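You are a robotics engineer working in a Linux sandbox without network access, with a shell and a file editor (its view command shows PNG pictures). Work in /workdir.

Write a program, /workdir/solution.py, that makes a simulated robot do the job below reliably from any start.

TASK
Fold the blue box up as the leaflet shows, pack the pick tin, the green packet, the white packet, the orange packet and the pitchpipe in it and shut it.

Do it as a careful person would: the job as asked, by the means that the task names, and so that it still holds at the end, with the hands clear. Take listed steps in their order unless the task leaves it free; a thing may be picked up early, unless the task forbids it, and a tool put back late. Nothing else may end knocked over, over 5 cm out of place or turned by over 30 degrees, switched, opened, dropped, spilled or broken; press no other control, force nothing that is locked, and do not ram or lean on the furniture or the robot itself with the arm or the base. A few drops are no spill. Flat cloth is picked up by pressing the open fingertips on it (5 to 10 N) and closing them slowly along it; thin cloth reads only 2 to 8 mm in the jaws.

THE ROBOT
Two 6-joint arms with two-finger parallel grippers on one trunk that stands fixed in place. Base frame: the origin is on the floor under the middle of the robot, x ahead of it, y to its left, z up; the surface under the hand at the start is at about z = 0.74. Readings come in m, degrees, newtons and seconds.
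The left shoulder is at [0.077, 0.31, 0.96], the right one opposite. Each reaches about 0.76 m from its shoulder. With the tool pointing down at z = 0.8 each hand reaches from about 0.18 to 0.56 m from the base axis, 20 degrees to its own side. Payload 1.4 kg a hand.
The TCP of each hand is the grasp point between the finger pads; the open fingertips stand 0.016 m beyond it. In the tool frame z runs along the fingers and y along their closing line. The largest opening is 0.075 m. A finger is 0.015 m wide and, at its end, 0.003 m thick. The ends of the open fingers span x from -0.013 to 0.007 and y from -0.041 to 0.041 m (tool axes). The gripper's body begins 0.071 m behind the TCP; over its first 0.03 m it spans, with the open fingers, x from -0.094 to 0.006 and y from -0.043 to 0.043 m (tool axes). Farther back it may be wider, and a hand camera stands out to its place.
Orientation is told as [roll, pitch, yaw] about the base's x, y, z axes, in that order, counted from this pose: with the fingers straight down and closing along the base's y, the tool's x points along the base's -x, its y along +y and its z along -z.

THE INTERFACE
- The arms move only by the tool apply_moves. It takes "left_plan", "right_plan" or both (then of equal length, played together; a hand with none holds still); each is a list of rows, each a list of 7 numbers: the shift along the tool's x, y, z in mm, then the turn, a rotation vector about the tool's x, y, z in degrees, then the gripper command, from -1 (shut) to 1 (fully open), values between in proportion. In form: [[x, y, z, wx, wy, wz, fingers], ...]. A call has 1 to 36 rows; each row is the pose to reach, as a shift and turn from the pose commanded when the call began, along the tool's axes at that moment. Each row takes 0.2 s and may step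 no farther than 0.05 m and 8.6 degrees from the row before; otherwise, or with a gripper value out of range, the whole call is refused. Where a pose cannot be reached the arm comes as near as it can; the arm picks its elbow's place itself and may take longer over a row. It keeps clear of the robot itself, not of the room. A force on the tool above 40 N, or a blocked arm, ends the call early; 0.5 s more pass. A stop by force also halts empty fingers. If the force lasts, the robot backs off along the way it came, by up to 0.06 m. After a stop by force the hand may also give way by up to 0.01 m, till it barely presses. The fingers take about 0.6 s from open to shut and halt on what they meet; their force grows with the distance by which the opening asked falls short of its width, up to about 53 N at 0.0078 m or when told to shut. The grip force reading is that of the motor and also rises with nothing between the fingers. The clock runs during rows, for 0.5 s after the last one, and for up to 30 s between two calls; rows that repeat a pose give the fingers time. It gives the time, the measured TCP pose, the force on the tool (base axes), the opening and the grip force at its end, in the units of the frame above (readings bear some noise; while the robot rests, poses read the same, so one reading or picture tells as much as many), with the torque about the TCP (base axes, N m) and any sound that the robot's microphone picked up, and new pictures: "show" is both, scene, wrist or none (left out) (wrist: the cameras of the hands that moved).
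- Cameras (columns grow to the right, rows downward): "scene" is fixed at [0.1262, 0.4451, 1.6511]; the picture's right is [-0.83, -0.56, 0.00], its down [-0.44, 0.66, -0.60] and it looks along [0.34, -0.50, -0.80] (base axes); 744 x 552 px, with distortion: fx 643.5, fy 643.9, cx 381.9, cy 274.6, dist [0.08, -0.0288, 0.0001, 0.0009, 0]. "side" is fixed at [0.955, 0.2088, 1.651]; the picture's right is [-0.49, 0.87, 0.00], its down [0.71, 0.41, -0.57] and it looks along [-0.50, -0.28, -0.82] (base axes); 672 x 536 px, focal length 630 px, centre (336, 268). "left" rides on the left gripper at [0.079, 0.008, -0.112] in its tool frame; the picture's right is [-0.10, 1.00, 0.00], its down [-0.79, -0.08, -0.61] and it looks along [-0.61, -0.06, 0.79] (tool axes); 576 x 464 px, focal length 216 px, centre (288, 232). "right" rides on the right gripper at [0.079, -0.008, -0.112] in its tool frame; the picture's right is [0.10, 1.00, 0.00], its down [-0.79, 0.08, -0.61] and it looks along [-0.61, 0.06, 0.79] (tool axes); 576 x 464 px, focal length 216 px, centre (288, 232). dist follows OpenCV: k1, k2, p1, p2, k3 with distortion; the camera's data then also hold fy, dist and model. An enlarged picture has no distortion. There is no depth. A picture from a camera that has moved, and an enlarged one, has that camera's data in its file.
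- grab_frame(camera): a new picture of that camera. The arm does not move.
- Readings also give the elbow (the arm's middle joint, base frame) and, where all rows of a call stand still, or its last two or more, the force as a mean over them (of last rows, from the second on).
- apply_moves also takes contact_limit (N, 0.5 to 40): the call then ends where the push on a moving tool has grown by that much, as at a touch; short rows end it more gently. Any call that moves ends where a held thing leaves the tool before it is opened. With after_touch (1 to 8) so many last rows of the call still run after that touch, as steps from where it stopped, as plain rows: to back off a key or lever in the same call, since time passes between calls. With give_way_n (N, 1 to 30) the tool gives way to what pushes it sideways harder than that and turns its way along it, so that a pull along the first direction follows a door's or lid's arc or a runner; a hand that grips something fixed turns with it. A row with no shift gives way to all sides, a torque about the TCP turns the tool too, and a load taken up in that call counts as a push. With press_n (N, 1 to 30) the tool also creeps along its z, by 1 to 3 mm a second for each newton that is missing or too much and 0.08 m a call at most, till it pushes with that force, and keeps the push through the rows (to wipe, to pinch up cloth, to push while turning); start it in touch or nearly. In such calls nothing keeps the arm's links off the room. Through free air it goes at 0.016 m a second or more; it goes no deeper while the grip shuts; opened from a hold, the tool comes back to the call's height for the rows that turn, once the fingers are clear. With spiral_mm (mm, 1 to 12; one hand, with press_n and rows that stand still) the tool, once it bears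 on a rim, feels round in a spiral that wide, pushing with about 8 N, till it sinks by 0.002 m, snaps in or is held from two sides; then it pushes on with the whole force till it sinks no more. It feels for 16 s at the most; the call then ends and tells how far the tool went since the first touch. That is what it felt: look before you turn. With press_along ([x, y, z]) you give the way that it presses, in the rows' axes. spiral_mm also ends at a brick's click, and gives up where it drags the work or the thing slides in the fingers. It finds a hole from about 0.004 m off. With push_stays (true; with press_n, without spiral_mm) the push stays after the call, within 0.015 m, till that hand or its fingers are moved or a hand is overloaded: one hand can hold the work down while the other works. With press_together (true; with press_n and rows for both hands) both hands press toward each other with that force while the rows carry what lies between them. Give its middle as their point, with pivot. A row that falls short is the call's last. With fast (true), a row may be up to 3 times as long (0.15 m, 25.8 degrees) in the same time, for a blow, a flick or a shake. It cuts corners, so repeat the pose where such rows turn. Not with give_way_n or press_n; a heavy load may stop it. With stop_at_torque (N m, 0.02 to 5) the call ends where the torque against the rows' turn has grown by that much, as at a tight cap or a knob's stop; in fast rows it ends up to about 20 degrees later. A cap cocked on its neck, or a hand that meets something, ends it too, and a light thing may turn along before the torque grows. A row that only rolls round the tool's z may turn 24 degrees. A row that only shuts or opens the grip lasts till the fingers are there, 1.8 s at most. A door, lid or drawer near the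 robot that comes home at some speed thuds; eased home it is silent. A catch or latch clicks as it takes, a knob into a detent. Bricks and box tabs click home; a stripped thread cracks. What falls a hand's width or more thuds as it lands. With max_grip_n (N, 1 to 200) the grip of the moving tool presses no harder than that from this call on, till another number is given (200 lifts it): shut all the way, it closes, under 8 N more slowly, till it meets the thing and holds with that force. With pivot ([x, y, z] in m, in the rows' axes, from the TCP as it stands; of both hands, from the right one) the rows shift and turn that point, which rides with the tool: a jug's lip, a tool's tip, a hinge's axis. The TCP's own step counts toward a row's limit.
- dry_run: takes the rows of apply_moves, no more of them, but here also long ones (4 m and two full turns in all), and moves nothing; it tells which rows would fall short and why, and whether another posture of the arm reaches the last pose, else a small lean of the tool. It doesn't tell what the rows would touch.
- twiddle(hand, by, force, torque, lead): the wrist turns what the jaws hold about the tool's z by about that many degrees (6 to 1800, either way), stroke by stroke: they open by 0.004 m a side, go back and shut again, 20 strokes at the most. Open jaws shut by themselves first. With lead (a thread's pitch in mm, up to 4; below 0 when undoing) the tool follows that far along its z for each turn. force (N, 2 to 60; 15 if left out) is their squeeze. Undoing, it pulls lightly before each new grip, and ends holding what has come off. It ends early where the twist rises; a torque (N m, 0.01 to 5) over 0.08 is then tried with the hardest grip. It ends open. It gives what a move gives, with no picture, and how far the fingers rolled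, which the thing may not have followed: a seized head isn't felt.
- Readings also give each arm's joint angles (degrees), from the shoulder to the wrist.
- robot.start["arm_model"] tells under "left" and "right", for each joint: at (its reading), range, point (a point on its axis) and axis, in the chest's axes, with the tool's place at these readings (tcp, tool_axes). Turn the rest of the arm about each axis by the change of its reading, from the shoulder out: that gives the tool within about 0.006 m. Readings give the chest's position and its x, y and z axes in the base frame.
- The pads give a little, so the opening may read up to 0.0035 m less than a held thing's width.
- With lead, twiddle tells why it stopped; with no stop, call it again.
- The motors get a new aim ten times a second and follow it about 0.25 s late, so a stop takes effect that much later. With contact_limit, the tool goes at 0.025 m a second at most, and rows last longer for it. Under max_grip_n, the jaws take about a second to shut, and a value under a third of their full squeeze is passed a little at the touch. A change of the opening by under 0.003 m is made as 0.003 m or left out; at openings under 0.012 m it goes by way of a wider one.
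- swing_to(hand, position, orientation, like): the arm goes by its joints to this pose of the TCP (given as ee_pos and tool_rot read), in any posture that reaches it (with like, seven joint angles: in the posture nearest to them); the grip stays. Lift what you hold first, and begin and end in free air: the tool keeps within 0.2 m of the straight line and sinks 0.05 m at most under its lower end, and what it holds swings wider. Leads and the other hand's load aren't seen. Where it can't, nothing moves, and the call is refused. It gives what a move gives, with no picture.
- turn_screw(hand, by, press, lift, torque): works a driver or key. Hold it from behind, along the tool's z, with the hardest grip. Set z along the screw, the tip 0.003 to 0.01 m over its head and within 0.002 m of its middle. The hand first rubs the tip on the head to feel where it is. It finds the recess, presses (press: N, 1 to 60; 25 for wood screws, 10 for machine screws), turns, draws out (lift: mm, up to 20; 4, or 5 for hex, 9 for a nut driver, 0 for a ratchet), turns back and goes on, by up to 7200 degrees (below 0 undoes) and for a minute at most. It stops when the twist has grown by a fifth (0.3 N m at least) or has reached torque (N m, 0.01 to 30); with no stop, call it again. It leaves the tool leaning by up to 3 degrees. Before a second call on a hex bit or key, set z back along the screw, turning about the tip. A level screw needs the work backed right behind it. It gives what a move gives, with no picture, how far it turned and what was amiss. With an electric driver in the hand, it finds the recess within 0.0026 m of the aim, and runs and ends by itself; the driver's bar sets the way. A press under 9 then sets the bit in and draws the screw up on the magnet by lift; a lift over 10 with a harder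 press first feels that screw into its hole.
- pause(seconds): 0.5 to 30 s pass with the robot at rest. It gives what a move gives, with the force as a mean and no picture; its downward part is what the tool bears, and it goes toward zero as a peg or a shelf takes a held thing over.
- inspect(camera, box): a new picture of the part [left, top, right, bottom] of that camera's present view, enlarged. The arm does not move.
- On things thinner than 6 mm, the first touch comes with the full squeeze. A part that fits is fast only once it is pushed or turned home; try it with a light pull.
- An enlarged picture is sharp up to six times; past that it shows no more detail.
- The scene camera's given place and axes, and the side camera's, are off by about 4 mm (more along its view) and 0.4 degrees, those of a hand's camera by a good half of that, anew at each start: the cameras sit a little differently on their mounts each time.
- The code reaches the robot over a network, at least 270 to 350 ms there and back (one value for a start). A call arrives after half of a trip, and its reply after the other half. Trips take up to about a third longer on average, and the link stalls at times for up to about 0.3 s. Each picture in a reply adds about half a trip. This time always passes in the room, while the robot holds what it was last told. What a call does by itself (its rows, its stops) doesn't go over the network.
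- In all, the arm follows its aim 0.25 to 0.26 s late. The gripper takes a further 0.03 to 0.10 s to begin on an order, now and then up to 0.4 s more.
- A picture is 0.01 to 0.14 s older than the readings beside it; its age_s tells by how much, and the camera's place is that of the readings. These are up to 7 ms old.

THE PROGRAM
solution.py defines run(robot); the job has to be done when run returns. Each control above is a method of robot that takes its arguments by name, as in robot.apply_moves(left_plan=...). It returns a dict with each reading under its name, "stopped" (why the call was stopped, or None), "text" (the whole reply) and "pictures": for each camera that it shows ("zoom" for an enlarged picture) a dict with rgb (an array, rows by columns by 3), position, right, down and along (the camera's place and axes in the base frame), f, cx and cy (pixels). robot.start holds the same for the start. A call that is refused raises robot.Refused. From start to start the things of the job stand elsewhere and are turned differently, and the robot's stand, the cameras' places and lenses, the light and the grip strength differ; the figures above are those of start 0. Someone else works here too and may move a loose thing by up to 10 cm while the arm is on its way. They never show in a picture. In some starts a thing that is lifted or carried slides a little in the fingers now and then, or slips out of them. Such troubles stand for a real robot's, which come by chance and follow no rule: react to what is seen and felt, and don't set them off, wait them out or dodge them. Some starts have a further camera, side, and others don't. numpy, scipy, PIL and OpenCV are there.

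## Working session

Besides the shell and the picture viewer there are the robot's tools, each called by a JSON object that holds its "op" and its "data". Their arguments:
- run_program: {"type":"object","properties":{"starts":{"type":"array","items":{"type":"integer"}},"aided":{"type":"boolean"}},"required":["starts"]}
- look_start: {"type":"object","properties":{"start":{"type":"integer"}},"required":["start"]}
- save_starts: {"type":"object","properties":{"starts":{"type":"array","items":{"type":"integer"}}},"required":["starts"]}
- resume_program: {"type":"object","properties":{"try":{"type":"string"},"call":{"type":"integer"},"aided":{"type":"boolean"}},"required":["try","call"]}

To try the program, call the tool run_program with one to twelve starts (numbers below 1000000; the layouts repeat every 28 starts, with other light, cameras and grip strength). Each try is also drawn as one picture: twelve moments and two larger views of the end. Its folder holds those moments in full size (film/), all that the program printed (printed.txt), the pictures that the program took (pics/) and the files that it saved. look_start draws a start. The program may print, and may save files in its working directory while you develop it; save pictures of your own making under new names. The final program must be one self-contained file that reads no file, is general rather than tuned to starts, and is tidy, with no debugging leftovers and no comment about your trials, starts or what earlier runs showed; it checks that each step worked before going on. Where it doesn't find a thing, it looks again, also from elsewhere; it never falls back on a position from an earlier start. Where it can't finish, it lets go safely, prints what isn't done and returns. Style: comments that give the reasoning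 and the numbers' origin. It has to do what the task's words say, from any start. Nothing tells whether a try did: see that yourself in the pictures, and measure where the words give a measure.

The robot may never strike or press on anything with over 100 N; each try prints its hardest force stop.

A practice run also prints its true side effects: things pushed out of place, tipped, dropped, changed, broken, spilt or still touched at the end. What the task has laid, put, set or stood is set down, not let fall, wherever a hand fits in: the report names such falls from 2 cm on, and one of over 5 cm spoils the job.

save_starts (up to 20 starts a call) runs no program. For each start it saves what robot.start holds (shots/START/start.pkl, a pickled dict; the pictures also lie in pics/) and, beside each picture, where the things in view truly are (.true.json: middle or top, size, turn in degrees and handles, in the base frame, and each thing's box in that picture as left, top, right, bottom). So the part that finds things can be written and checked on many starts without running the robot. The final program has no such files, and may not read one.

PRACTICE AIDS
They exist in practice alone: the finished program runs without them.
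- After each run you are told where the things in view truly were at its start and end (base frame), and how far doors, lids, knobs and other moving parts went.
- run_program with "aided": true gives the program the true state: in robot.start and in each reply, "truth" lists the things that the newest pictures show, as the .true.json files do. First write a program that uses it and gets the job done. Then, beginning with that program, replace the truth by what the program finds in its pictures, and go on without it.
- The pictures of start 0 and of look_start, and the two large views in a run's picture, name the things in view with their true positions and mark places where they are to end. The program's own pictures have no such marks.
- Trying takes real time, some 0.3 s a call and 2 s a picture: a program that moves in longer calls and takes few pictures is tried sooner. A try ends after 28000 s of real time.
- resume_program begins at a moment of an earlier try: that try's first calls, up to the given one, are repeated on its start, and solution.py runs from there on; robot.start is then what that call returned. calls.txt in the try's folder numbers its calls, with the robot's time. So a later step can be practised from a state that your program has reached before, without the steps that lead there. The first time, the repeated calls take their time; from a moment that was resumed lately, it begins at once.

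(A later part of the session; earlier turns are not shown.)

```bash
cd /workdir && cat src/10_geom.py src/20_box.py
```

```text
import collections
import dataclasses
import functools
import itertools
import math

import cv2
import numpy as np
from scipy.spatial.distance import cdist
from scipy.spatial.transform import Rotation

MM = 1e-3
TABLE = 0.74  # the height of the table's top
HANDS = ('left', 'right')
SIGN = {'left': 1, 'right': -1}
OTHER = {'left': 'right', 'right': 'left'}
TOOL_DOWN = np.diag([-1.0, 1.0, -1.0])  # the tool's axes at roll = pitch = yaw = 0


class Trouble(Exception):
    """A step did not work."""


class Slipped(Trouble):
    """What a hand held has left it."""


# --------------------------------------------------------------------------- geometry

def rot(axis, degrees):
    """Rotation matrix about a unit axis (Rodrigues)."""
    x, y, z = axis
    k = np.array([[0, -z, y], [z, 0, -x], [-y, x, 0]], float)
    a = math.radians(degrees)
    return np.eye(3) + math.sin(a) * k + (1 - math.cos(a)) * (k @ k)


def rot_z(degrees):
    return rot((0, 0, 1), degrees)


def rot_vec(degrees):
    return cv2.Rodrigues(np.radians(np.asarray(degrees, float)))[0]


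def vec_rot(matrix):
    return Rotation.from_matrix(matrix).as_rotvec(degrees=True)


def pose(position=(0, 0, 0), axes=np.eye(3)):
    t = np.eye(4)
    t[:3, :3], t[:3, 3] = axes, position
    return t


def on_table(x, y, yaw=0.0):
    """A frame that lies on the table's top."""
    return pose((x, y, TABLE), rot_z(yaw))


def heading(t):
    return math.degrees(math.atan2(t[1, 0], t[0, 0]))


def inverse(t):
    return pose(-t[:3, :3].T @ t[:3, 3], t[:3, :3].T)


def apply(t, points):
    return np.asarray(points, float) @ t[:3, :3].T + t[:3, 3]


def turn_about(point, axis, degrees):
    r = rot(axis, degrees)
    return pose(point - r @ point, r)


def unit(v):
    v = np.asarray(v, float)
    return v / np.linalg.norm(v, axis=-1, keepdims=True)


def wrap(degrees, period=360):
    return (degrees + period / 2) % period - period / 2


def blend(a, b, s):
    """The pose a share s of the way from a to b."""
    turn = vec_rot(a[:3, :3].T @ b[:3, :3])
    return pose(a[:3, 3] + s * (b[:3, 3] - a[:3, 3]), a[:3, :3] @ rot_vec(s * turn))


def gap(a, b):
    """Distance (m) and turn (degrees) between two poses."""
    return np.linalg.norm(a[:3, 3] - b[:3, 3]), np.linalg.norm(vec_rot(a[:3, :3].T @ b[:3, :3]))


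def rectangle(x0, x1, y0, y1):
    return np.array([(x0, y0, 0), (x1, y0, 0), (x1, y1, 0), (x0, y1, 0)], float)


def distances(blocks, spheres):
    """How far each sphere (x, y, z, radius) is from the nearest block (frame, low, high)."""
    frames, low, high = map(np.array, zip(*blocks))
    local = (spheres[:, :3] - frames[:, None, :3, 3]) @ frames[:, :3, :3]
    beyond = np.maximum(low[:, None] - local, local - high[:, None])
    signed = np.linalg.norm(np.maximum(beyond, 0), axis=2) + np.minimum(beyond.max(2), 0)
    return signed.min(0) - spheres[:, 3]


def read_pose(reply, hand):
    axes = Rotation.from_euler('xyz', reply[hand + '_tool_rot'], degrees=True).as_matrix()
    return pose(reply[hand + '_ee_pos'], axes @ TOOL_DOWN)


class Chain:
    """One arm's kinematics, from robot.start['arm_model'] (its third joint is a dummy)."""
    USED = [0, 1, 3, 4, 5, 6]

    def __init__(self, start, hand):
        model = start['arm_model'][hand]
        chest = pose(start['chest position'], np.array(start['chest axes']).T)
        self.at = np.array(model['at'])[self.USED]
        self.low, self.high = np.array(model['range'])[self.USED].T
        self.points = apply(chest, np.array(model['point'])[self.USED])
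        self.axes = unit(np.array(model['axis'])[self.USED] @ chest[:3, :3].T)
        axes = Rotation.from_matrix(np.array(model['tool_axes']).T).as_matrix()
        self.tool = chest @ pose(model['tcp'], axes)

    def forward(self, q):
        """The tool's pose, and a point and the direction of each joint's axis."""
        t, points, axes = np.eye(4), [], []
        for point, axis, angle in zip(self.points, self.axes, q - self.at):
            points.append(apply(t, point))
            axes.append(t[:3, :3] @ axis)
            t = t @ turn_about(point, axis, angle)
        return t @ self.tool, np.array(points), np.array(axes)

    def guess(self, goal):
        """A posture near the one for this pose: the arm turned toward it, the wrist rolled."""
        toward = goal[:3, 3] - 0.2 * goal[:3, 2] - self.points[0]
        swing = math.degrees(math.atan2(toward[1], toward[0]))
        yaw = math.degrees(math.atan2(-goal[0, 1], goal[1, 1]))
        return np.array([swing, 35, 110, 25, 90, np.clip(wrap(swing - yaw), -110, 110)])

    def solve(self, goal, q, margin=2.0):
        """Joint angles for a pose by damped least squares, and whether they reach it."""
        q = np.array(q, float)
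        for _ in range(40):
            t, points, axes = self.forward(q)
            turn = np.radians(vec_rot(goal[:3, :3] @ t[:3, :3].T))
            error = np.r_[goal[:3, 3] - t[:3, 3], 0.2 * turn]
            if np.linalg.norm(error) < 1e-4:
                return q, True
            jac = np.vstack([np.cross(axes, t[:3, 3] - points).T, 0.2 * axes.T])
            step = np.degrees(np.linalg.solve(jac.T @ jac + 1e-5 * np.eye(6), jac.T @ error))
            step *= min(1.0, 25 / np.abs(step).max())
            q = np.clip(q + step, self.low + margin, self.high - margin)
        return q, False


# --------------------------------------------------------------------------- the box

# The blank in its own frame, in mm, measured in rectified close-ups: the origin is on the table
# under the floor's middle, x points to the lid, y to the left. The creases lie in the middle of
# the card's thickness. A panel is (parent, point on its crease, the crease's direction, outline);
# a positive angle lifts it off the table. The floor's own angle is its tilt about the back crease.
CARD = 3.0
Panel = collections.namedtuple('Panel', 'parent point axis outline')


def make_panels():
    def both_halves(half):
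        return half + [(x, -y) for x, y in reversed(half)]

    panels = {
        'floor': (None, (71.5, 0), (0, 1), both_halves([(-71.5, 86.5), (71.5, 86.5)])),
        'front': ('floor', (-71.5, 0), (0, 1), both_halves([(-118.6, 87.5), (-71.5, 87.5)])),
        'top': ('front', (-118.6, 0), (0, 1), both_halves([(-125.3, 83.4), (-118.6, 83.4)])),
        'inner': ('top', (-125.3, 0), (0, 1), both_halves(
            [(-170.7, 29), (-173.7, 31), (-173.7, 63), (-170.7, 65), (-170.7, 80.4), (-125.3, 83.2)])),
        'back': ('floor', (71.5, 0), (0, -1), both_halves([(71.5, 86.5), (119, 86.5)])),
        'lid': ('back', (119, 0), (0, -1), both_halves([(119, 81.8), (251.5, 81.8)])),
        'flap': ('lid', (251.5, 0), (0, -1), both_halves([(251.5, 76.5), (289.9, 65)])),
    }
    for side, s in (('left', 1), ('right', -1)):
        def mirrored(points):
            return [(x, s * y) for x, y in points][::s]

        panels[side + ' side'] = ('floor', (0, s * 86.5), (s, 0), mirrored(
            [(-69, 86.5), (-69, 133.2), (69, 133.2), (69, 86.5)]))
        panels[side + ' front ear'] = (side + ' side', (-68, 0), (0, 1), mirrored(
            [(-128.4, 89.4), (-128.4, 121), (-108.3, 131.4), (-68, 131.4), (-68, 89.4)]))
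        panels[side + ' back ear'] = (side + ' side', (68, 0), (0, -1), mirrored(
            [(68, 89.4), (68, 131.4), (103, 131.4), (122.4, 121), (122.4, 89.4)]))
        panels[side + ' wing'] = ('lid', (0, s * 81.8), (s, 0), mirrored(
            [(125, 81.8), (126.8, 90.3), (131.6, 97.4), (140.2, 104.8), (151.6, 112.4),
             (167.5, 120.3), (229.4, 120.3), (244.3, 81.8)]))
    return {name: Panel(parent, np.array([*point, CARD / 2]) * MM, np.array([*axis, 0.0]),
                        np.array(outline, float) * MM)
            for name, (parent, point, axis, outline) in panels.items()}


PANELS = make_panels()
SLOTS = [np.array([(-67, s * 29), (-62.8, s * 29), (-62.8, s * 66), (-67, s * 66)])[::s] * MM
         for s in (1, -1)]


def panel_poses(angles):
    """For each panel, the motion from its place in the flat blank to its folded place."""
    poses = {}
    for name, (parent, point, axis, _) in PANELS.items():
        poses[name] = poses.get(parent, np.eye(4)) @ turn_about(point, axis, angles.get(name, 0.0))
    return poses


def carried_by(name):
    """A panel and all those that hang on it."""
    return [name] + [n for child, panel in PANELS.items() if panel.parent == name
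                     for n in carried_by(child)]


def on_panel(name, angles, x, y, off):
    """Where the blank's point (x, y) goes, taken `off` out from the panel's outer face (mm)."""
    return apply(panel_poses(angles)[name], np.array([x, y, -off]) * MM) / MM


def inside(outline, xy):
    """Which points lie within an outline (crossing count)."""
    a, b = outline, np.roll(outline, -1, 0)
    x, y = xy[..., 0, None], xy[..., 1, None]
    crossing = a[:, 0] + (y - a[:, 1]) * (b[:, 0] - a[:, 0]) / (b[:, 1] - a[:, 1] + 1e-12)
    return (((a[:, 1] > y) != (b[:, 1] > y)) & (x < crossing)).sum(-1) % 2 == 1


def rim_samples(spacing=0.004):
    """Points along each panel's rim: (points, outward directions, is it a cut and not a crease)."""
    rims = {}
    for name, (*_, outline) in PANELS.items():
        points, outward = [], []
        for loop in [outline] + (SLOTS if name == 'floor' else []):
            for a, b in zip(loop, np.roll(loop, -1, 0)):
                n = int(np.linalg.norm(b - a) / spacing)
                points += [a + (b - a) * (i + 0.5) / n for i in range(n)]
                outward += [unit([a[1] - b[1], b[0] - a[0]])] * n
        points, outward = np.array(points), np.array(outward)
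        beyond = points + 0.0012 * outward
        crease = np.any([inside(other.outline, beyond) for key, other in PANELS.items()
                         if key != name and key != 'floor'], 0)
        if name != 'floor':
            crease |= inside(PANELS['floor'].outline, beyond)
        zeros = np.zeros((len(points), 1))
        rims[name] = np.hstack([points, zeros + CARD / 2 * MM]), np.hstack([outward, zeros]), ~crease
    return rims


RIMS = rim_samples()


@dataclasses.dataclass(frozen=True)
class Box:
    """Where the box lies and how far each crease is folded."""
    frame: np.ndarray
    angles: dict

    def folded(self, angles):
        return Box(self.frame, {**self.angles, **angles})

    def poses(self):
        return {name: self.frame @ t for name, t in panel_poses(self.angles).items()}

    def outlines(self):
        return [apply(t, np.insert(PANELS[name].outline, 2, CARD / 2 * MM, axis=1))
                for name, t in self.poses().items()]

    def blocks(self):
        return [(t, [*PANELS[name].outline.min(0), 0], [*PANELS[name].outline.max(0), CARD * MM])
                for name, t in self.poses().items()]


# --------------------------------------------------------------------------- the things to pack

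@dataclasses.dataclass(frozen=True)
class Thing:
    """Sizes in mm. Its frame lies under its middle, with x along its longer side."""
    name: str
    colour: str
    size: tuple
    slot: tuple  # its place on the box's floor: x, y and turn
    round: bool = False

    def footprint(self, margin=0.0):
        x, y = self.size[0] / 2 + margin, self.size[1] / 2 + margin
        if self.round:
            return np.array([rot_z(a) @ [x, 0, 0] for a in range(0, 360, 15)]) * MM
        return rectangle(-x, x, -y, y) * MM

    def block(self, frame):
        x, y, z = np.array(self.size) * MM
        return frame, [-x / 2, -y / 2, 0], [x / 2, y / 2, z]


# The slots make two rows. They leave 7 mm or more between the things and to where the flap, the
# wings and the ears come to stand, and 17 mm for the fingers.
THINGS = [
    Thing('pick tin', 'red', (58, 42, 17), (38, 37, 90)),
    Thing('green packet', 'green', (56, 36, 18), (-22, 49, 0)),
    Thing('white packet', 'white', (62, 26, 17), (-21, 1, 0)),
    Thing('orange packet', 'orange', (48, 38, 20), (-26, -48, 0)),
    Thing('pitchpipe', 'black', (52, 52, 17), (33, -40, 0), round=True),
]
```

```bash
cd /workdir && cat src/30_vision.py
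```

```text
# --------------------------------------------------------------------------- pictures

# Hues as (log(red / green), log(blue / green)), counted from that of the table's wood in the same
# picture, which takes out each camera's cast. They are medians over many pictures.
WOOD = (0.14, -0.29)
HUES = {'wood': (0, 0), 'planks': (0.13, 0.19), 'grey': (-0.125, 0.26), 'blue': (-0.53, 0.65),
        'red': (0.75, 0.17), 'green': (-0.58, -0.19), 'orange': (0.48, -0.57)}
GREYS = ('grey', 'white', 'black')
COLOURS = [*HUES, 'white', 'black']


class View:
    """A picture with its camera. `pose` has the picture's right, down and along as its axes."""

    def __init__(self, picture, camera):
        self.camera = camera
        axes = np.array([picture['right'], picture['down'], picture['along']]).T
        self.pose = pose(picture['position'], Rotation.from_matrix(axes).as_matrix())
        self.seat, self.joints = self.pose, None  # for a hand's camera: on the tool, and the arm's
        self.focal = np.array([picture['f'], picture.get('fy', picture['f'])])
        # The given centre counts from the picture's corner, array indices from a pixel's middle.
        self.centre = np.array([picture['cx'], picture['cy']]) - 0.5
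        self.dist = np.array(picture.get('dist', np.zeros(5)), float)

        smooth = cv2.GaussianBlur(np.asarray(picture['rgb'], np.float32), (0, 0), 0.7)
        self.blueness = smooth[..., 2] - smooth[..., 0]
        logs = np.log(smooth + 4)
        hue, light = logs[..., [0, 2]] - logs[..., [1]], logs[..., 1]
        woody = np.all(np.abs(hue - WOOD) < (0.13, 0.14), -1) & (light > 3.5)
        enough = woody.mean() > 0.01
        hue -= np.median(hue[woody], 0) if enough else WOOD
        light = light - (np.median(light[woody]) if enough else 4.9)
        self.label = np.uint8(np.argmin([((hue - h) ** 2).sum(-1) for h in np.float32(list(HUES.values()))], 0))
        grey = self.label == COLOURS.index('grey')
        self.label[grey & (light > -0.25)] = COLOURS.index('white')
        self.label[grey & (light < -0.35)] = COLOURS.index('black')
        # The arms are grey, black and white; thin grey lines are only blue and wood blurred.
        square = np.ones((5, 5), np.uint8)
        self.hidden = cv2.dilate(cv2.morphologyEx(np.uint8(grey) * 255, cv2.MORPH_OPEN, square), square)

    def shows(self, *colours):
        """1 where the picture has one of these colours, else 0."""
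        return np.float32([name in colours for name in COLOURS])[self.label]

    def pixels(self, local):
        """Pixels of points given in the camera's own frame."""
        xy = local[..., :2] / np.maximum(local[..., 2:], 1e-3)
        if self.dist.any():
            k1, k2, p1, p2, k3 = self.dist
            x, y = xy[..., 0], xy[..., 1]
            r = np.minimum(x * x + y * y, 1.5)
            s = 1 + r * (k1 + r * (k2 + r * k3))
            xy = np.stack([x * s + 2 * p1 * x * y + p2 * (r + 2 * x * x),
                           y * s + p1 * (r + 2 * y * y) + 2 * p2 * x * y], -1)
        return xy * self.focal + self.centre

    def project(self, points):
        return self.pixels(apply(inverse(self.pose), points))

    def rays(self, pixels):
        """Directions, in the camera's own frame, of the rays through these pixels."""
        xy = (pixels - self.centre) / self.focal
        ones = np.ones(xy.shape[:-1] + (1,))
        for _ in range(4 if self.dist.any() else 0):
            xy = xy + (pixels - self.pixels(np.concatenate([xy, ones], -1))) / self.focal
        return np.concatenate([xy, ones], -1)

    def shadow(self, points, level):
        """Where these points seem to lie on a level."""
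        eye = self.pose[:3, 3]
        return eye + (points - eye) * (eye[2] - level) / np.maximum(eye[2] - points[:, 2:], 0.01)

    def within(self, pixels, margin):
        size = np.array(self.label.shape[::-1])
        return np.all((pixels > margin) & (pixels < size - 1 - margin), -1)


def sample(image, pixels):
    """Interpolated values at an array of pixels (rows x columns x 2); 0 outside the picture."""
    pixels = np.clip(pixels, -1e4, 1e4).astype(np.float32)
    return cv2.remap(image, pixels[..., 0], pixels[..., 1], cv2.INTER_LINEAR)


# --------------------------------------------------------------------------- seen from above

class Plan:
    """A square grid on a level, in which pictures and outlines are compared as seen from above."""

    def __init__(self, middle, half, cell, level=TABLE):
        self.middle, self.cell, self.half = np.array(middle[:2]), cell, round(half / cell)
        self.level = level

    def points(self):
        steps = np.arange(-self.half, self.half + 1) * self.cell
        x, y = np.meshgrid(steps + self.middle[0], steps + self.middle[1])
        return np.stack([x, y, np.full_like(x, self.level)], -1)

    def picture(self, view, image):
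        return sample(image, view.project(self.points))

    def draw(self, outlines):
        canvas = np.zeros((2 * self.half + 1,) * 2, np.uint8)
        for outline in outlines:
            corners = ((outline[:, :2] - self.middle) / self.cell + self.half) * 16
            cv2.fillPoly(canvas, [np.round(corners).astype(np.int32)], 255, cv2.LINE_AA, 4)
        return canvas.astype(np.float32) / 255

    def stencil(self, within, around=None):
        """Weights that give the mean within some outlines, less that in a band around them."""
        inner = self.draw(within)
        if around is None:
            return inner / inner.sum()
        band = np.maximum(self.draw(around) - inner, 0)
        return inner / inner.sum() - band / band.sum()


def match(views, image, stencil, size, middle, span, cell, yaws, level=TABLE):
    """The frame, within `span` of `middle`, at which a shape of this size fits the views best.

    Also gives its score in the best view. The scores are cubed before they are summed, so that
    views in which something stands in the way count for little."""
    small, shifts = Plan(middle, size, cell, level), Plan(middle, span, cell, level)
    large = Plan(middle, (small.half + shifts.half) * cell, cell, level)
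    maps = [(view, large.picture(view, image(view))) for view in views]
    best = -1.0, 0.0, on_table(*middle[:2])
    for yaw in yaws:
        frame = on_table(*middle[:2], yaw)
        scores = np.array([cv2.matchTemplate(seen, stencil(small, view, frame), cv2.TM_CCORR)
                           for view, seen in maps])
        total = (np.maximum(scores, 0) ** 3).sum(0)
        at = np.unravel_index(total.argmax(), total.shape)
        if total[at] > best[0]:
            best = total[at], scores[:, at[0], at[1]].max(), on_table(*shifts.points[at][:2], yaw)
    return best[2], best[1]


def find_table(views):
    """The frame at the table's front right corner: wood within its two edges, none outside."""
    def stencil(plan, view, frame):
        def bands(near, far):
            return [apply(frame, rectangle(near, far, near, 0.62)),
                    apply(frame, rectangle(near, 0.48, near, far))]
        return plan.stencil(bands(0, 0.04), bands(-0.04, 0.04))

    def image(view):  # the blank may overhang the edge, so blue tells nothing
        return view.shows('wood') + 0.5 * view.shows('blue')

    frame, _ = match(views, image, stencil, 0.66, (0.45, -0.35), 0.4, 0.01, range(-60, 61, 3))
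    yaws = heading(frame) + np.arange(-3, 3.1, 0.5)
    return match(views, image, stencil, 0.66, frame[:3, 3], 0.03, 0.003, yaws)


def find_box(views, box, span, turn):
    """The box, folded as it is, moved to where its outline covers most blue and least else."""
    def stencil(plan, view, frame):
        return plan.stencil([view.shadow(o, TABLE) for o in Box(frame, box.angles).outlines()])

    def image(view):  # an arm may hide part of it, so grey tells nothing
        return 2 * view.shows('blue') + view.shows(*GREYS) - 1

    yaws = heading(box.frame) + np.arange(-turn, turn + 0.1, 3)
    frame, _ = match(views, image, stencil, 0.33, box.frame[:3, 3], span, 0.006, yaws)
    yaws = heading(frame) + np.arange(-3, 3.1, 1)
    frame, score = match(views, image, stencil, 0.33, frame[:3, 3], 0.015, 0.003, yaws)
    return Box(frame, box.angles), score


def fit_thing(views, thing, middle, span, cell, yaws, base=TABLE):
    """The frame at which a thing's outline parts its colour and its print from what is around."""
    level = base + thing.size[2] / 2 * MM

    def stencil(plan, view, frame):
        def outline(margin):
            foot = apply(frame, thing.footprint(margin))[:, :2]
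            corners = np.vstack([np.insert(foot, 2, z, axis=1) for z in (base, 2 * level - base)])
            return [cv2.convexHull(np.float32(view.shadow(corners, level)[:, :2]))[:, 0]]
        return plan.stencil(outline(0), outline(6))

    return match(views, lambda view: view.shows(thing.colour, *GREYS), stencil, 0.06, middle,
                 span, cell, [0] if thing.round else yaws, level)


def find_thing(views, thing, middle, span, allowed):
    """A thing's frame, or None. `allowed` tells for an array of points whether it may be there."""
    plan = Plan(middle, span, 0.004, TABLE + 0.012)
    spot = Plan(middle, 0.055, 0.004)
    ring = np.linalg.norm(spot.points[..., :2] - spot.middle, axis=-1)
    core, around = ring < 0.015, (ring > 0.038) & (ring < 0.052)
    weights = np.float32(core / core.sum() - around / around.sum())
    scores = np.array([cv2.filter2D(plan.picture(view, view.shows(thing.colour)), -1, weights)
                       for view in views])
    total = (np.maximum(scores - 0.15, 0) ** 2).sum(0) * allowed(plan.points)
    found = []
    for _ in range(3):
        at = np.unravel_index(total.argmax(), total.shape)
        if total[at] < 0.05:
            break
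        best = np.argsort(-scores[:, at[0], at[1]])[:4]
        frame, score = fit_thing([views[i] for i in best], thing, plan.points[at], 0.02, 0.002,
                                 range(0, 180, 6))
        if score > 0.55:  # a thing in full view scores 0.8 to 0.95, a corner of an arm under 0.5
            found.append((score ** 3 * total[at], frame))
        total[np.linalg.norm(plan.points - plan.points[at], axis=-1) < 0.04] = 0
    return max(found, key=lambda pair: pair[0])[1] if found else None


# --------------------------------------------------------------------------- the box's rims

def first_hit(to_camera, rays):
    """The index of the panel whose face each ray meets first (-1: none)."""
    depth, index = np.full(len(rays), np.inf), np.full(len(rays), -1)
    for i, (name, t) in enumerate(to_camera.items()):
        eye, d, outline = inverse(t)[:3, 3], rays @ t[:3, :3], PANELS[name].outline
        along = ((CARD * MM if eye[2] > 0 else 0.0) - eye[2]) / (d[:, 2] + 1e-12)
        xy = eye[:2] + along[:, None] * d[:, :2]
        hit = (along > 0) & (along < depth) & np.all((xy > outline.min(0)) & (xy < outline.max(0)), 1)
        if hit.any():
            hit[hit] = inside(outline, xy[hit])
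        if name == 'floor':
            hit &= ~(inside(SLOTS[0], xy) | inside(SLOTS[1], xy))
        depth[hit], index[hit] = along[hit], i
    return index


def visible_rims(view, poses, only):
    """The points of some panels' rims at which the picture should turn from blue to something else.

    Gives each one's panel, its place in the camera's frame, its pixel and the outward direction."""
    to_camera = {name: inverse(view.pose) @ t for name, t in poses.items()}
    parts = []
    for name in only:
        t, (rim, outward, cut) = to_camera[name], RIMS[name]
        up = np.array([0, 0, math.copysign(CARD / 2 * MM, inverse(t)[2, 3])])
        local = apply(t, rim + up)
        at = view.pixels(local)
        tangent = outward[:, [1, 0, 2]] * [1, -1, 0]
        normal = unit((view.pixels(apply(t, rim + up + MM * tangent)) - at)[:, ::-1] * [1, -1] + 1e-9)
        out = ((view.pixels(apply(t, rim + up + MM * outward)) - at) * normal).sum(1)
        normal *= np.sign(out)[:, None]
        # A cut edge is brown: where it is 2 px wide it shows even in front of another panel.
        brown = cut & (((view.pixels(apply(t, rim - up)) - at) * normal).sum(1) > 2)
        keep = view.within(at, 4) & (local[:, 2] > 0.03) & (np.abs(out) > 0.12)
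        index = np.full(len(rim), list(PANELS).index(name))
        parts.append([part[keep] for part in (index, local, at, normal, brown)])
    index, local, at, normal, brown = map(np.concatenate, zip(*parts))
    rays = view.rays(np.vstack([at + step * normal for step in (-1.2, 2, 4)]))
    own, near, far = first_hit(to_camera, rays).reshape(3, -1)
    keep = (own == index) & (brown | ((near < 0) & (far < 0)))
    return index[keep], local[keep], at[keep], normal[keep]


def find_rims(view, pixels, normals, reach):
    """How far along each normal the blue ends (px), whether it does so within reach, and whether
    the place is in view at all."""
    if not len(pixels):
        return np.zeros(0), np.zeros(0, bool), np.zeros(0, bool)
    steps = np.arange(-reach - 2.5, reach + 2.51, 0.5)
    line = pixels[:, None] + steps[None, :, None] * normals[:, None]
    blue, hidden = sample(view.blueness, line), sample(view.hidden, line)
    offsets, before = steps[4:-4], blue[:, :-8]
    fall = blue[:, 2:-6] - blue[:, 6:-2]
    clear = np.maximum(hidden[:, 4:-4], hidden[:, 8:]) < 25
    good = (before > 15) & (fall > 0.35 * before) & clear
    good[:, 1:-1] &= (fall[:, 1:-1] >= fall[:, :-2]) & (fall[:, 1:-1] >= fall[:, 2:])
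    good[:, [0, -1]] = False
    best = np.argmin(np.where(good, np.abs(offsets), 1e9), 1).clip(1, len(offsets) - 2)
    rows = np.arange(len(pixels))
    a, b, c = (fall[rows, best + k] for k in (-1, 0, 1))
    peak = np.clip(0.25 * (a - c) / np.minimum(a - 2 * b + c, -1e-6), -0.25, 0.25)
    return offsets[best] + peak, good[rows, best], clear[:, len(offsets) // 2]


def agreement(views, box, only=tuple(PANELS)):
    """How many points of these panels' rims are in view, and how many of those are where told."""
    poses, in_view, met = box.poses(), 0, 0
    for view in views:
        _, _, pixels, normals = visible_rims(view, poses, only)
        _, found, clear = find_rims(view, pixels, normals, 1.5 if view.joints is None else 3)
        in_view, met = in_view + (found | clear).sum(), met + found.sum()
    return in_view, met


class Eyes:
    """Takes pictures, and fits the box to them, and with it the errors of cameras and joints."""

    def __init__(self, robot, hands):
        self.robot, self.hands = robot, hands
        self.fixed = [name for name in ('side', 'scene') if name in robot.start['pictures']]
        self.forget()

    def forget(self):
        self.mount = {name: np.zeros(6) for name in (*self.fixed, *HANDS)}  # mm and degrees
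        self.hands.offset = {hand: np.zeros(6) for hand in HANDS}

    def views(self, hands):
        return [self.view(camera) for camera in (*self.fixed, *hands)]

    def view(self, camera):
        self.hands.reply = reply = self.robot.grab_frame(camera=camera)
        view = View(reply['pictures'][camera], camera)
        if camera in HANDS:
            view.seat = inverse(read_pose(reply, camera)) @ view.pose
            view.joints = self.hands.joints(camera)
        self.place(view)
        return view

    def place(self, view, mount=0.0, offset=0.0):
        """Give a view its true pose. Returns its arm's joint axes as (points, directions)."""
        mount = self.mount[view.camera] + mount
        view.pose = view.seat @ pose(mount[:3] * MM, rot_vec(mount[3:]))
        if view.joints is None:
            return None
        q = view.joints + self.hands.offset[view.camera] + offset
        tool, *axes = self.hands.chain[view.camera].forward(q)
        view.pose = tool @ view.pose
        return axes

    def fit(self, views, box, play, reaches, learn=False):
        """The box that fits the rims best, by least squares with each unknown's spread as a prior.

        The unknowns, in mm and degrees: the box's place, its creases (`play` gives their spreads),
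        a small error of each view's own and, to `learn` them, the cameras' mounts and the joints'
        offsets. The rims are sought anew for each of the `reaches` (mm)."""
        spread = {'box': [30, 30, 10], 'creases': [play.get(name, 1e-3) for name in PANELS]}
        for i, view in enumerate(views):
            on_hand = view.joints is not None
            spread[i] = np.repeat((0.8, 0.25) if on_hand else (0.4, 0.03), 3)
            if learn:
                spread[view.camera] = np.repeat((2.5, 0.25) if on_hand else (5, 0.5), 3)
                if on_hand:
                    spread[view.camera, 'joints'] = np.full(6, 2.5)
        ends = np.cumsum([0] + [len(s) for s in spread.values()])
        column = {key: slice(a, b) for key, a, b in zip(spread, ends, ends[1:])}
        prior, x = 1 / np.concatenate(list(spread.values())) ** 2, np.zeros(ends[-1])
        hangs = np.array([[n in carried_by(crease) for crease in PANELS] for n in PANELS])

        def value(key):
            return x[column[key]] if key in column else 0.0

        def moved():
            dx, dy, turn = value('box')
            angles = {n: box.angles.get(n, 0.0) + d for n, d in zip(PANELS, value('creases'))}
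            return Box(box.frame @ pose((dx * MM, dy * MM, 0), rot_z(turn)), angles)

        for reach in reaches:
            now, rows, misses, scales = moved(), [], [], []
            poses = now.poses()
            creases = ([apply(t, PANELS[n].point) for n, t in poses.items()],
                       [t[:3, :3] @ PANELS[n].axis for n, t in poses.items()])
            for i, view in enumerate(views):
                arm = self.place(view, value(i) + value(view.camera), value((view.camera, 'joints')))
                index, local, pixels, normals = visible_rims(view, poses, PANELS)
                if len(index) < 10:
                    continue
                span = max(2, round(reach * MM * view.focal[0] / np.median(local[:, 2])))
                miss, found, _ = find_rims(view, pixels, normals, span)
                # How far a rim's image moves along its normal for each m that its point moves.
                across = normals * view.focal / local[:, 2:]
                pull = np.c_[across, -(across * local[:, :2]).sum(1) / local[:, 2]] @ view.pose[:3, :3].T
                moment = np.cross(apply(view.pose, local), pull)

                def by_turns(points, axes):
                    return np.radians(moment @ np.transpose(axes) + pull @ np.cross(points, axes).T)

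                def by_motion(t):
                    return np.c_[pull @ t[:3, :3] * MM, by_turns([t[:3, 3]] * 3, t[:3, :3].T)]

                jac = np.zeros((len(index), len(x)))
                jac[:, column['box']] = by_motion(now.frame)[:, [0, 1, 5]]
                jac[:, column['creases']] = by_turns(*creases) * hangs[index]
                jac[:, column[i]] = -by_motion(view.pose)
                if learn:
                    jac[:, column[view.camera]] = jac[:, column[i]]
                    if arm:
                        jac[:, column[view.camera, 'joints']] = -by_turns(*arm)
                rows.append(jac[found])
                misses.append(miss[found])
                scales.append(np.full(found.sum(), 0.3 + span / 4))
            if not rows:
                break
            jac, miss, scale = map(np.concatenate, (rows, misses, scales))
            step = np.zeros(len(x))
            for _ in range(4):
                # Neighbouring points share their errors, so each counts as if 2 px were its noise.
                weight = 0.25 / (1 + ((miss - jac @ step) / scale) ** 2)
                step = np.linalg.solve((jac.T * weight) @ jac + np.diag(prior),
                                       jac.T @ (weight * miss) - prior * x)
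            x += step
        for camera in self.mount:
            self.mount[camera] = self.mount[camera] + value(camera)
        for hand in HANDS:
            self.hands.offset[hand] = self.hands.offset[hand] + value((hand, 'joints'))
        for i, view in enumerate(views):
            self.place(view, value(i))
        return moved()

    def track(self, views, box, ranges):
        """The box after small moves, and with the creases in `ranges` anywhere within those."""
        play = {name: 4 for name in PANELS if abs(box.angles.get(name, 0)) > 3}
        box = self.fit(views, box, play, (10, 5))
        for name, (low, high) in ranges.items():
            def merit(angle):
                in_view, met = agreement(views, box.folded({name: angle}), carried_by(name))
                return met - 0.3 * in_view - 0.1 * abs(angle - box.angles.get(name, 0))

            # Steps that move the panel's far end by about 3 mm.
            far = max(np.abs((PANELS[n].outline - PANELS[name].point[:2])
                             @ PANELS[name].axis[[1, 0]]).max() for n in carried_by(name))
            box = box.folded({name: max(np.arange(low, high + 0.1, max(1.5, 0.17 / far)), key=merit)})
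            play[name] = 8
        return self.fit(views, box, play, (5, 3, 2))
```

```bash
cd /workdir && cat src/40_hands.py src/90_dev.py
```

```text
# --------------------------------------------------------------------------- the hands

TIP = pose([0, 0, 14.5 * MM])  # the fingers' ends, seen from the TCP
OPEN = 75.0
# N m per radian, from how far each joint gives way while a hand presses on the table.
STIFFNESS = np.array([260, 350, 200, 48, 15, 11.0])
# The hand's shape in mm from the fingers' ends, measured in close-ups. A finger thickens toward
# its root, and its edge on the tool's -x side slants at 43 degrees.
FINGER = np.array([(0, 2.5), (22, 6), (30, 7), (40, 11), (60, 20), (72, 24)])
PALM = np.array([(x, y, -100, 18) for x in (-77, -45, -12) for y in (-27, 0, 27)]
                + [(-44, 0, -135, 32), (-44, 0, -170, 32)]  # the neck
                + [(x, 0, -145, 12) for x in (0, 20, 40, 60)] + [(82, 0, -135, 22)])  # the camera
BEAM = (np.eye(4), (-0.2, -0.5, 0), (0.165, 0.5, 0.857))  # the part of the robot that it keeps off


def finger_face(spacing):
    """Points over a finger's outer face: (x, thickness, z)."""
    return np.array([(x, np.interp(depth, *FINGER.T), -depth) for depth in np.arange(0, 73, spacing)
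                     for x in np.linspace(-6 - 0.93 * depth, 6, 2 + int(depth / (spacing + 4)))])


FINE_FACE, COARSE_FACE = finger_face(2), finger_face(12)


@dataclasses.dataclass(frozen=True)
class Tip:
    """Where the fingers' ends are to be, in a frame that lies on the table (mm, degrees, N)."""
    place: tuple
    lean: tuple = (0, 0)  # how far the wrist leans toward the frame's x and y
    yaw: float = 0.0  # at 0 the fingers close along y, and the camera stands out toward -x
    width: float = 0.0
    finger: int = 0  # place is that of the pad on the tool's +y or -y side; 0: midway between them
    push: tuple = (0, 0, 0)  # on the work
    squeeze: bool = False  # the jaws are told to shut, and `width` is that of what they hold
    carry: np.ndarray = dataclasses.field(default_factory=pose)  # moves the frame, hand and all

    def but(self, **changes):
        return dataclasses.replace(self, **changes)

    def shifted(self, *by):
        return self.but(place=np.add(self.place, by), push=(0, 0, 0))

    def pressing(self, force):
        return self.but(push=(0, 0, -force))

    def opening(self):
        return 0.0 if self.squeeze else self.width

    def pose(self, frame):
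        nod, tilt, _ = rot_z(-self.yaw) @ [*self.lean, 0]
        axes = rot_z(self.yaw) @ rot((1, 0, 0), -tilt) @ rot((0, 1, 0), nod) @ TOOL_DOWN
        middle = self.place - axes[:, 1] * self.finger * self.width / 2
        return frame @ self.carry @ pose(middle * MM, axes)


class Hands:
    """Moves the hands to true poses: it allows for the joints' offsets and for their softness."""

    def __init__(self, robot):
        self.robot, self.reply = robot, robot.start
        self.chain = {h: Chain(robot.start, h) for h in HANDS}
        self.offset = {h: np.zeros(6) for h in HANDS}
        self.aim = {h: read_pose(robot.start, h) for h in HANDS}
        self.opening = {h: self.width(h) for h in HANDS}
        self.clicks = 0

    def width(self, hand):
        return self.reply[hand + '_grip_width'] / MM

    def joints(self, hand):
        """The joint angles as read, made exact from the finer reading of the pose."""
        coarse = np.array(self.reply[hand + '_joint angles'])[Chain.USED]
        return self.chain[hand].solve(read_pose(self.reply, hand), coarse, margin=-2)[0]

    def tip(self, hand):
        return self.chain[hand].forward(self.joints(hand) + self.offset[hand])[0] @ TIP

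    def posture(self, hand, tip, frame, ease=0):
        """The joint readings that give this tip, or None where the arm doesn't reach it.

        To get there the wrist may lean toward the shoulder by up to `ease` degrees more."""
        chain = self.chain[hand]
        toward = unit((apply(inverse(frame @ tip.carry), chain.points[0]) / MM - tip.place)[:2])
        for more in range(0, ease + 1, 3):
            goal = tip.but(lean=tip.lean + more * toward).pose(frame)
            q, reached = chain.solve(goal @ inverse(TIP), chain.guess(goal), margin=-3)
            _, points, axes = chain.forward(q)
            levers = np.cross(axes, apply(goal, [0, tip.finger * tip.width / 2 * MM, 0]) - points)
            q += np.degrees(levers @ (frame[:3, :3] @ tip.push) / STIFFNESS) - self.offset[hand]
            if reached and np.all((q > chain.low + 1) & (q < chain.high - 1)):
                return q
        return None

    def needed_posture(self, hand, tip, frame, ease):
        q = self.posture(hand, tip, frame, ease)
        if q is None:
            raise Trouble(f'the {hand} hand does not reach {np.round(tip.pose(frame)[:3, 3], 3)}')
        return q

    def body(self, hand, q, width):
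        """Spheres (x, y, z, radius) that fill a hand, its wrist's motors and its forearm."""
        tool, points, axes = self.chain[hand].forward(q + self.offset[hand])
        x, thick, z = COARSE_FACE.T
        local = np.vstack([np.c_[x, s * (width + thick) / 2, z, thick / 2] for s in (1, -1)] + [PALM])
        arm = [(*(points[4] - 0.02 * axes[4]), 0.042), (*points[3], 0.046)]
        arm += [(*(points[3] + k / 4 * (points[2] - points[3])), 0.036) for k in (1, 2, 3, 4)]
        return np.vstack([np.c_[apply(tool @ TIP, local[:, :3] * MM), local[:, 3] * MM], arm])

    def clearance(self, state, blocks):
        """For each sphere of both arms, the way to the nearest block or to the other arm."""
        left, right = (self.body(h, state[h][:6], state[h][6]) for h in HANDS)
        apart = cdist(left[:, :3], right[:, :3]) - left[:, 3:] - right[:, 3]
        return np.minimum(distances(blocks, np.vstack([left, right])), np.r_[apart.min(1), apart.min(0)])

    def raised(self, hand, state, height):
        """A hand's joints and opening with its tool lifted to a height, or as near as it goes."""
        tool = self.chain[hand].forward(state[:6])[0]
        if tool[2, 3] >= height:
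            return state
        tool[2, 3] = height
        return np.r_[self.chain[hand].solve(tool, state[:6], margin=4)[0], state[6]]

    def states_between(self, start, end):
        """States from one to another, in steps that are short enough for a row."""
        count = 1
        for h in HANDS:
            tools = [self.chain[h].forward(q)[0] for q in np.linspace(start[h][:6], end[h][:6], 4)]
            shift, turn = np.max([gap(a, b) for a, b in zip(tools, tools[1:])], 0)
            count = max(count, math.ceil(3 * shift / 0.035), math.ceil(3 * turn / 7.5))
        return [{h: start[h] + (end[h] - start[h]) * (k + 1) / count for h in HANDS}
                for k in range(count)]

    def travel(self, frame, goals, blocks):
        """Bring hands to their tips through free air: by the lowest way that stays 20 mm off
        everything (or as far off as its ends are), together or one after the other."""
        start = {h: np.r_[self.joints(h), self.width(h)] for h in HANDS}
        end = {**start, **{h: np.r_[self.needed_posture(h, tip, frame, 45), tip.width]
                           for h, tip in goals.items()}}
        need = np.minimum(self.clearance(start, blocks), self.clearance(end, blocks)).clip(None, 0.02)
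        orders = [[tuple(goals)]] + ([[(h,), (OTHER[h],)] for h in HANDS] if len(goals) > 1 else [])
        best = np.inf, None
        for height, order in itertools.product((0, 0.87, 0.93, 1.02), orders):
            legs, state = [], start
            for group in order:
                states = []
                for ends, level in ((start, height), (end, height), (end, 0)):
                    via = {**state, **{h: self.raised(h, ends[h], level) for h in group}}
                    states, state = states + self.states_between(state, via), via
                legs.append((group, states))
            lack = max((need - self.clearance(s, blocks)).max() for _, states in legs for s in states)
            if lack < best[0]:
                best = lack, legs
            if lack < 0.003:
                break
        if best[0] > 0.018:
            raise Trouble('there is no free way for the hands')
        for group, states in best[1]:
            self.play({h: [(self.chain[h].forward(s[h][:6])[0], s[h][6]) for s in states]
                       for h in group})

    def go(self, frame, ways, step=30.0, turn=8.0, dwell=0.0, **options):
        """Lead the hands in step through their lists of tips, by at most `step` mm a row."""
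        rows = {h: [] for h in ways}
        last = {h: (self.aim[h], self.opening[h]) for h in ways}
        for k in range(max(map(len, ways.values()))):
            tips = {h: way[min(k, len(way) - 1)] for h, way in ways.items()}
            goal = {h: (self.chain[h].forward(self.needed_posture(h, tip, frame, 12))[0], tip.opening())
                    for h, tip in tips.items()}
            count = 1
            for h in ways:
                shift, angle = gap(last[h][0] @ TIP, goal[h][0] @ TIP)
                # The jaws close by some 25 mm in a row's time; 15 leaves them a reserve.
                count = max(count, shift / MM / step, angle / turn,
                            abs(goal[h][1] - last[h][1]) / min(step, 15))
            for share in np.arange(1, math.ceil(count) + 1) / math.ceil(count):
                for h in ways:
                    (a, wide_a), (b, wide_b) = last[h], goal[h]
                    rows[h].append((blend(a, b, share), wide_a + share * (wide_b - wide_a)))
            last = goal
        self.play({h: r + [r[-1]] * round(dwell / 0.2) for h, r in rows.items()}, **options)

    def grip(self, hand, width, force=200):
        self.play({hand: [(self.aim[hand], width)] * 3}, max_grip_n=force)

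    def rise(self, height):
        """Lift both hands straight up, where they are below this height."""
        rows = {}
        for h in HANDS:
            state = self.raised(h, np.r_[self.joints(h), self.opening[h]], height)
            goal = self.chain[h].forward(state[:6])[0]
            rows[h] = [(blend(self.aim[h], goal, k / 10), self.opening[h]) for k in range(1, 11)]
        self.play(rows)

    def play(self, rows, **options):
        """Send rows of (pose, opening), 36 a call."""
        for first in range(0, len(next(iter(rows.values()))), 36):
            plans = {}
            for h in rows:
                steps = [(inverse(self.aim[h]) @ t, w) for t, w in rows[h][first:first + 36]]
                plans[h + '_plan'] = [[*(t[:3, 3] / MM).tolist(), *vec_rot(t[:3, :3]).tolist(),
                                       float(np.clip(2 * w / OPEN - 1, -1, 1))] for t, w in steps]
            try:
                self.reply = self.robot.apply_moves(**plans, **options)
            except self.robot.Refused as refusal:
                raise Trouble(f'a move was refused: {refusal}') from None
            for h in rows:
                self.aim[h], self.opening[h] = rows[h][first:first + 36][-1]
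            self.clicks += self.reply['text'].count('click')
            stop = self.reply['stopped'] or ('out of reach' in self.reply['text'] and 'out of reach')
            if stop:
                self.aim = {h: read_pose(self.reply, h) for h in HANDS}
                raise Slipped(stop) if 'left the tool' in stop else Trouble(stop)


# ---- dev only
import pickle,time,os,sys,glob,traceback
np.set_printoptions(suppress=True,linewidth=200,precision=1); cv2.setNumThreads(1)
STOP=None; CHEAT=False; ZOOM=True
TRUE={'left side':'left side','right side':'right side','left front ear':'left front ear','right front ear':'right front ear','left back ear':'left back ear','right back ear':'right back ear','front wall':'front','wall top':'top','inner wall':'inner','back wall':'back','lid':'lid','lid flap':'flap','left lid wing':'left wing','right lid wing':'right wing'}
def ab(n): return ''.join(w[0] for w in n.split()) if ' ' in n else n
def caller():
    f=sys._getframe(2); skip=('go','play','travel','travel_alone','approach','<lambda>','hold','grip','dplay','dlook','g','look','attempt','views','view','<listcomp>')
    while f.f_code.co_name in skip: f=f.f_back
    return f'{f.f_code.co_name}:{f.f_lineno}'
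class Tap:
    def __init__(s,robot): s.r=robot; s.start=dict(robot.start); s.Refused=robot.Refused; s.n=0; s.seen={}; s.truth={}; s.pics=[]; s.job=None; s.take(robot.start)
    def take(s,r):
        ch=''
        for t in r.get('truth',[]):
            s.truth[t['name']]=t
            if 'now' in t and t['name'][9:] in TRUE:
                k=TRUE[t['name'][9:]]
                if abs(t['now']-s.seen.get(k,0))>=1.5: ch+=f" {ab(k)}:{t['now']:.0f}"; s.seen[k]=t['now']
        return ch
    def box(s):
        b=s.truth.get('blue box'); return b and on_table(*b['centre'][:2],b['yaw']+90)
    def __getattr__(s,k):
        f=getattr(s.r,k)
        def g(**kw):
            r=f(**kw); s.n+=1; ch=s.take(r); J=s.job
            if k=='grab_frame': s.pics.append((kw['camera'],r))
            elif k=='apply_moves' and J.box is not None:
                o=''; H=J.hands; H.reply=r; B=J.box.frame
                for h in HANDS:
                    p=(inverse(B)@H.tip(h))[:3,3]*1000
                    if p[2]<125 and (h+'_plan' in kw or ch): o+=f" {h[0]}({p[0]:.0f},{p[1]:.0f},{p[2]:.0f})w{H.width(h):.0f}F{tuple(int(round(x)) for x in B[:3,:3].T@r[h+'_ft_force'])}".replace(', ',',')
                if s.box() is not None:
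                    b=s.truth['blue box']; c=apply(inverse(B),b['centre'])*1000-s.bias; o+=f" box({c[0]:.0f},{c[1]:.0f},{c[2]:.0f}){wrap(b['yaw']+90-heading(B)):.0f}/{b.get('tilt')}"
                x=' '.join(l[:100] for l in r['text'].split('\n') if 'heard' in l or 'stopped' in l or 'reach' in l)
                LOG.write(f"{s.n} {caller()}{o}{ch} {x}\n"); LOG.flush()
            return r
        return g
    bias=np.zeros(3)
def small(r):
    r=dict(r); r['pictures']={c:{**p,'rgb':cv2.imencode('.png',np.asarray(p['rgb']))[1]} for c,p in r['pictures'].items()}; r.pop('arm_model',0); return r
def dump(J,tag,**more):
    T=J.hands.robot; T.k=getattr(T,'_k',0) if '_k' in T.__dict__ else 0; T._k=T.k+1
    pickle.dump(dict(tag=tag,pics=[(c,small(r)) for c,r in T.pics],mount=J.eyes.mount,offset=J.hands.offset,truth=dict(T.truth),seen=dict(T.seen),model=MODEL,**more),open(f'look{T.n:03d}.pkl','wb')); T.pics=[]
class DevJob(Job):
    def look(s,step_back=False):
        T=s.hands.robot; T.pics=[]; prior=(s.box.frame,dict(s.box.angles)); doubts=dict(s.doubts); tag=caller(); t0=time.process_time(); views=[]
        try: views=super().look(step_back); return views
        finally:
            o=f'{T.n} LOOK {tag} {len(T.pics)}p {time.process_time()-t0:.1f}s {"/".join(str(int(x)) for x in agreement(views,s.box)) if views else "FAILED"}'
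            if T.box() is not None:
                e=inverse(s.box.frame)@T.box(); o+=f' e({e[0,3]*1000-T.bias[0]:.0f},{e[1,3]*1000-T.bias[1]:.0f}){heading(e):.1f}'
            o+=''.join(f' {ab(k)}:{s.angle(k):.0f}'+(f'({T.seen.get(k,0):.0f})' if T.truth else '') for k in PANELS if k in doubts or (T.truth and abs(s.angle(k)-T.seen.get(k,0))>6))
            LOG.write(o+'\n'); LOG.flush(); dump(s,tag,prior=prior,doubts=doubts,result=(s.box.frame,dict(s.box.angles)))
            if CHEAT and T.truth: s.box=s.box.folded({k:T.seen[k] for k in doubts if k in T.seen})
    def errors(s,things):
        T=s.hands.robot; o=''
        for th in things:
            t=T.truth.get(th.name); f=s.places.get(th)
            if f is None: o+=f' {th.name[:5]}:--'
            elif t: e=(np.array(t['centre'])-f[:3,3]-s.box.frame[:3,:3]@T.bias/1000)*1000; o+=f" {th.name[:5]}:({e[0]:.0f},{e[1]:.0f}){0 if th.round else wrap(heading(f)-t['yaw'],180):.0f}"
        return o
    def locate(s,thing,hand):
        T=s.hands.robot; T.pics=[]; tag=caller(); old=s.places.get(thing)
        try: super().locate(thing,hand)
        finally:
            LOG.write(f"{T.n} LOCATE {tag} {len(T.pics)}p{s.errors([thing])} moved {0 if old is None or thing not in s.places else gap(old,s.places[thing])[0]*1000:.0f}\n"); dump(s,tag,thing=thing.name,old=old,table=s.table,result=(s.box.frame,dict(s.box.angles)))
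    def survey(s):
        T=s.hands.robot
        try: super().survey()
        finally:
            if T.box() is not None and s.box: e=inverse(s.box.frame)@T.box(); T.bias=np.r_[e[:2,3]*1000,0]
            LOG.write(f'SURVEY table {s.table[:2,3]*1000} {heading(s.table):.1f} box {s.box.frame[:2,3]*1000} {heading(s.box.frame):.0f} bias {T.bias[:2]}{s.errors(THINGS)} off {s.hands.offset}\n'.replace('array',''))
            dump(s,'survey',table=s.table,result=(s.box.frame,{}))
def state(J):
    T=J.hands.robot
    return dict(aim=J.hands.aim,opening=J.hands.opening,offset=J.hands.offset,mount=J.eyes.mount,fixed=J.eyes.fixed,table=J.table,box=(J.box.frame,J.box.angles),station=J.station,doubts=J.doubts,
        places={t.name:f for t,f in J.places.items()},packed={t.name:f for t,f in J.packed.items()},seen=T.seen,truth=T.truth,bias=T.bias,n=T.n,model=MODEL,clock=J.hands.reply['clock'],ee=J.hands.reply['right_ee_pos'])
def run(robot):
    global LOG,MODEL
    LOG=open('log.txt','w'); T=Tap(robot); first=0; S=None
    if robot.start['clock']>1:
        for f in sorted(glob.glob('/workdir/runs/*/state_*.pkl'))[::-1]:
            if abs(float(f.split('_')[-1][:-4])-robot.start['clock'])<0.35:
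                S=pickle.load(open(f,'rb'))
                if np.abs(np.array(S['ee'])-robot.start['right_ee_pos']).max()<.003: break
                S=None
        T.start.update({k:v for k,v in S['model'].items() if k not in T.start}); T.start.setdefault('pictures',{})
    MODEL={k:T.start[k] for k in('arm_model','chest position','chest axes')}
    J=T.job=DevJob(T)
    if S:
        H=J.hands; H.aim,H.opening,H.offset=S['aim'],S['opening'],S['offset']; J.eyes.mount,J.eyes.fixed=S['mount'],S['fixed']; J.table,J.station,J.doubts=S['table'],S['station'],S['doubts']; J.box=Box(*S['box'])
        N={t.name:t for t in THINGS}; J.places={N[k]:f for k,f in S['places'].items()}; J.packed={N[k]:f for k,f in S['packed'].items()}; T.seen,T.truth,T.bias,T.n=S['seen'],S['truth'],S['bias'],S['n']; first=S['next']
    say=lambda *a:(LOG.write('>> '+' '.join(map(str,a))+'\n'),LOG.flush())
    globals()['print']=say; t0=time.time(); res='done'
    for k,step in list(enumerate(J.steps()))[first:]:
        try: step()
        except Trouble as e: res=f'NOT DONE {step.__name__}: {e}'; say(res); J.let_go(); break
        except Exception: res='CRASH '+step.__name__; say(res,traceback.format_exc()); break
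        say('END',step.__name__,'call',T.n,f"t={J.hands.reply['clock']:.0f} real={time.time()-t0:.0f} cpu={time.process_time():.0f}")
        pickle.dump({**state(J),'next':k+1},open(f"state_{T.n}_{J.hands.reply['clock']:.2f}.pkl",'wb'))
        if step.__name__==STOP: break
    sys.stdout.write(res+'\n')
```

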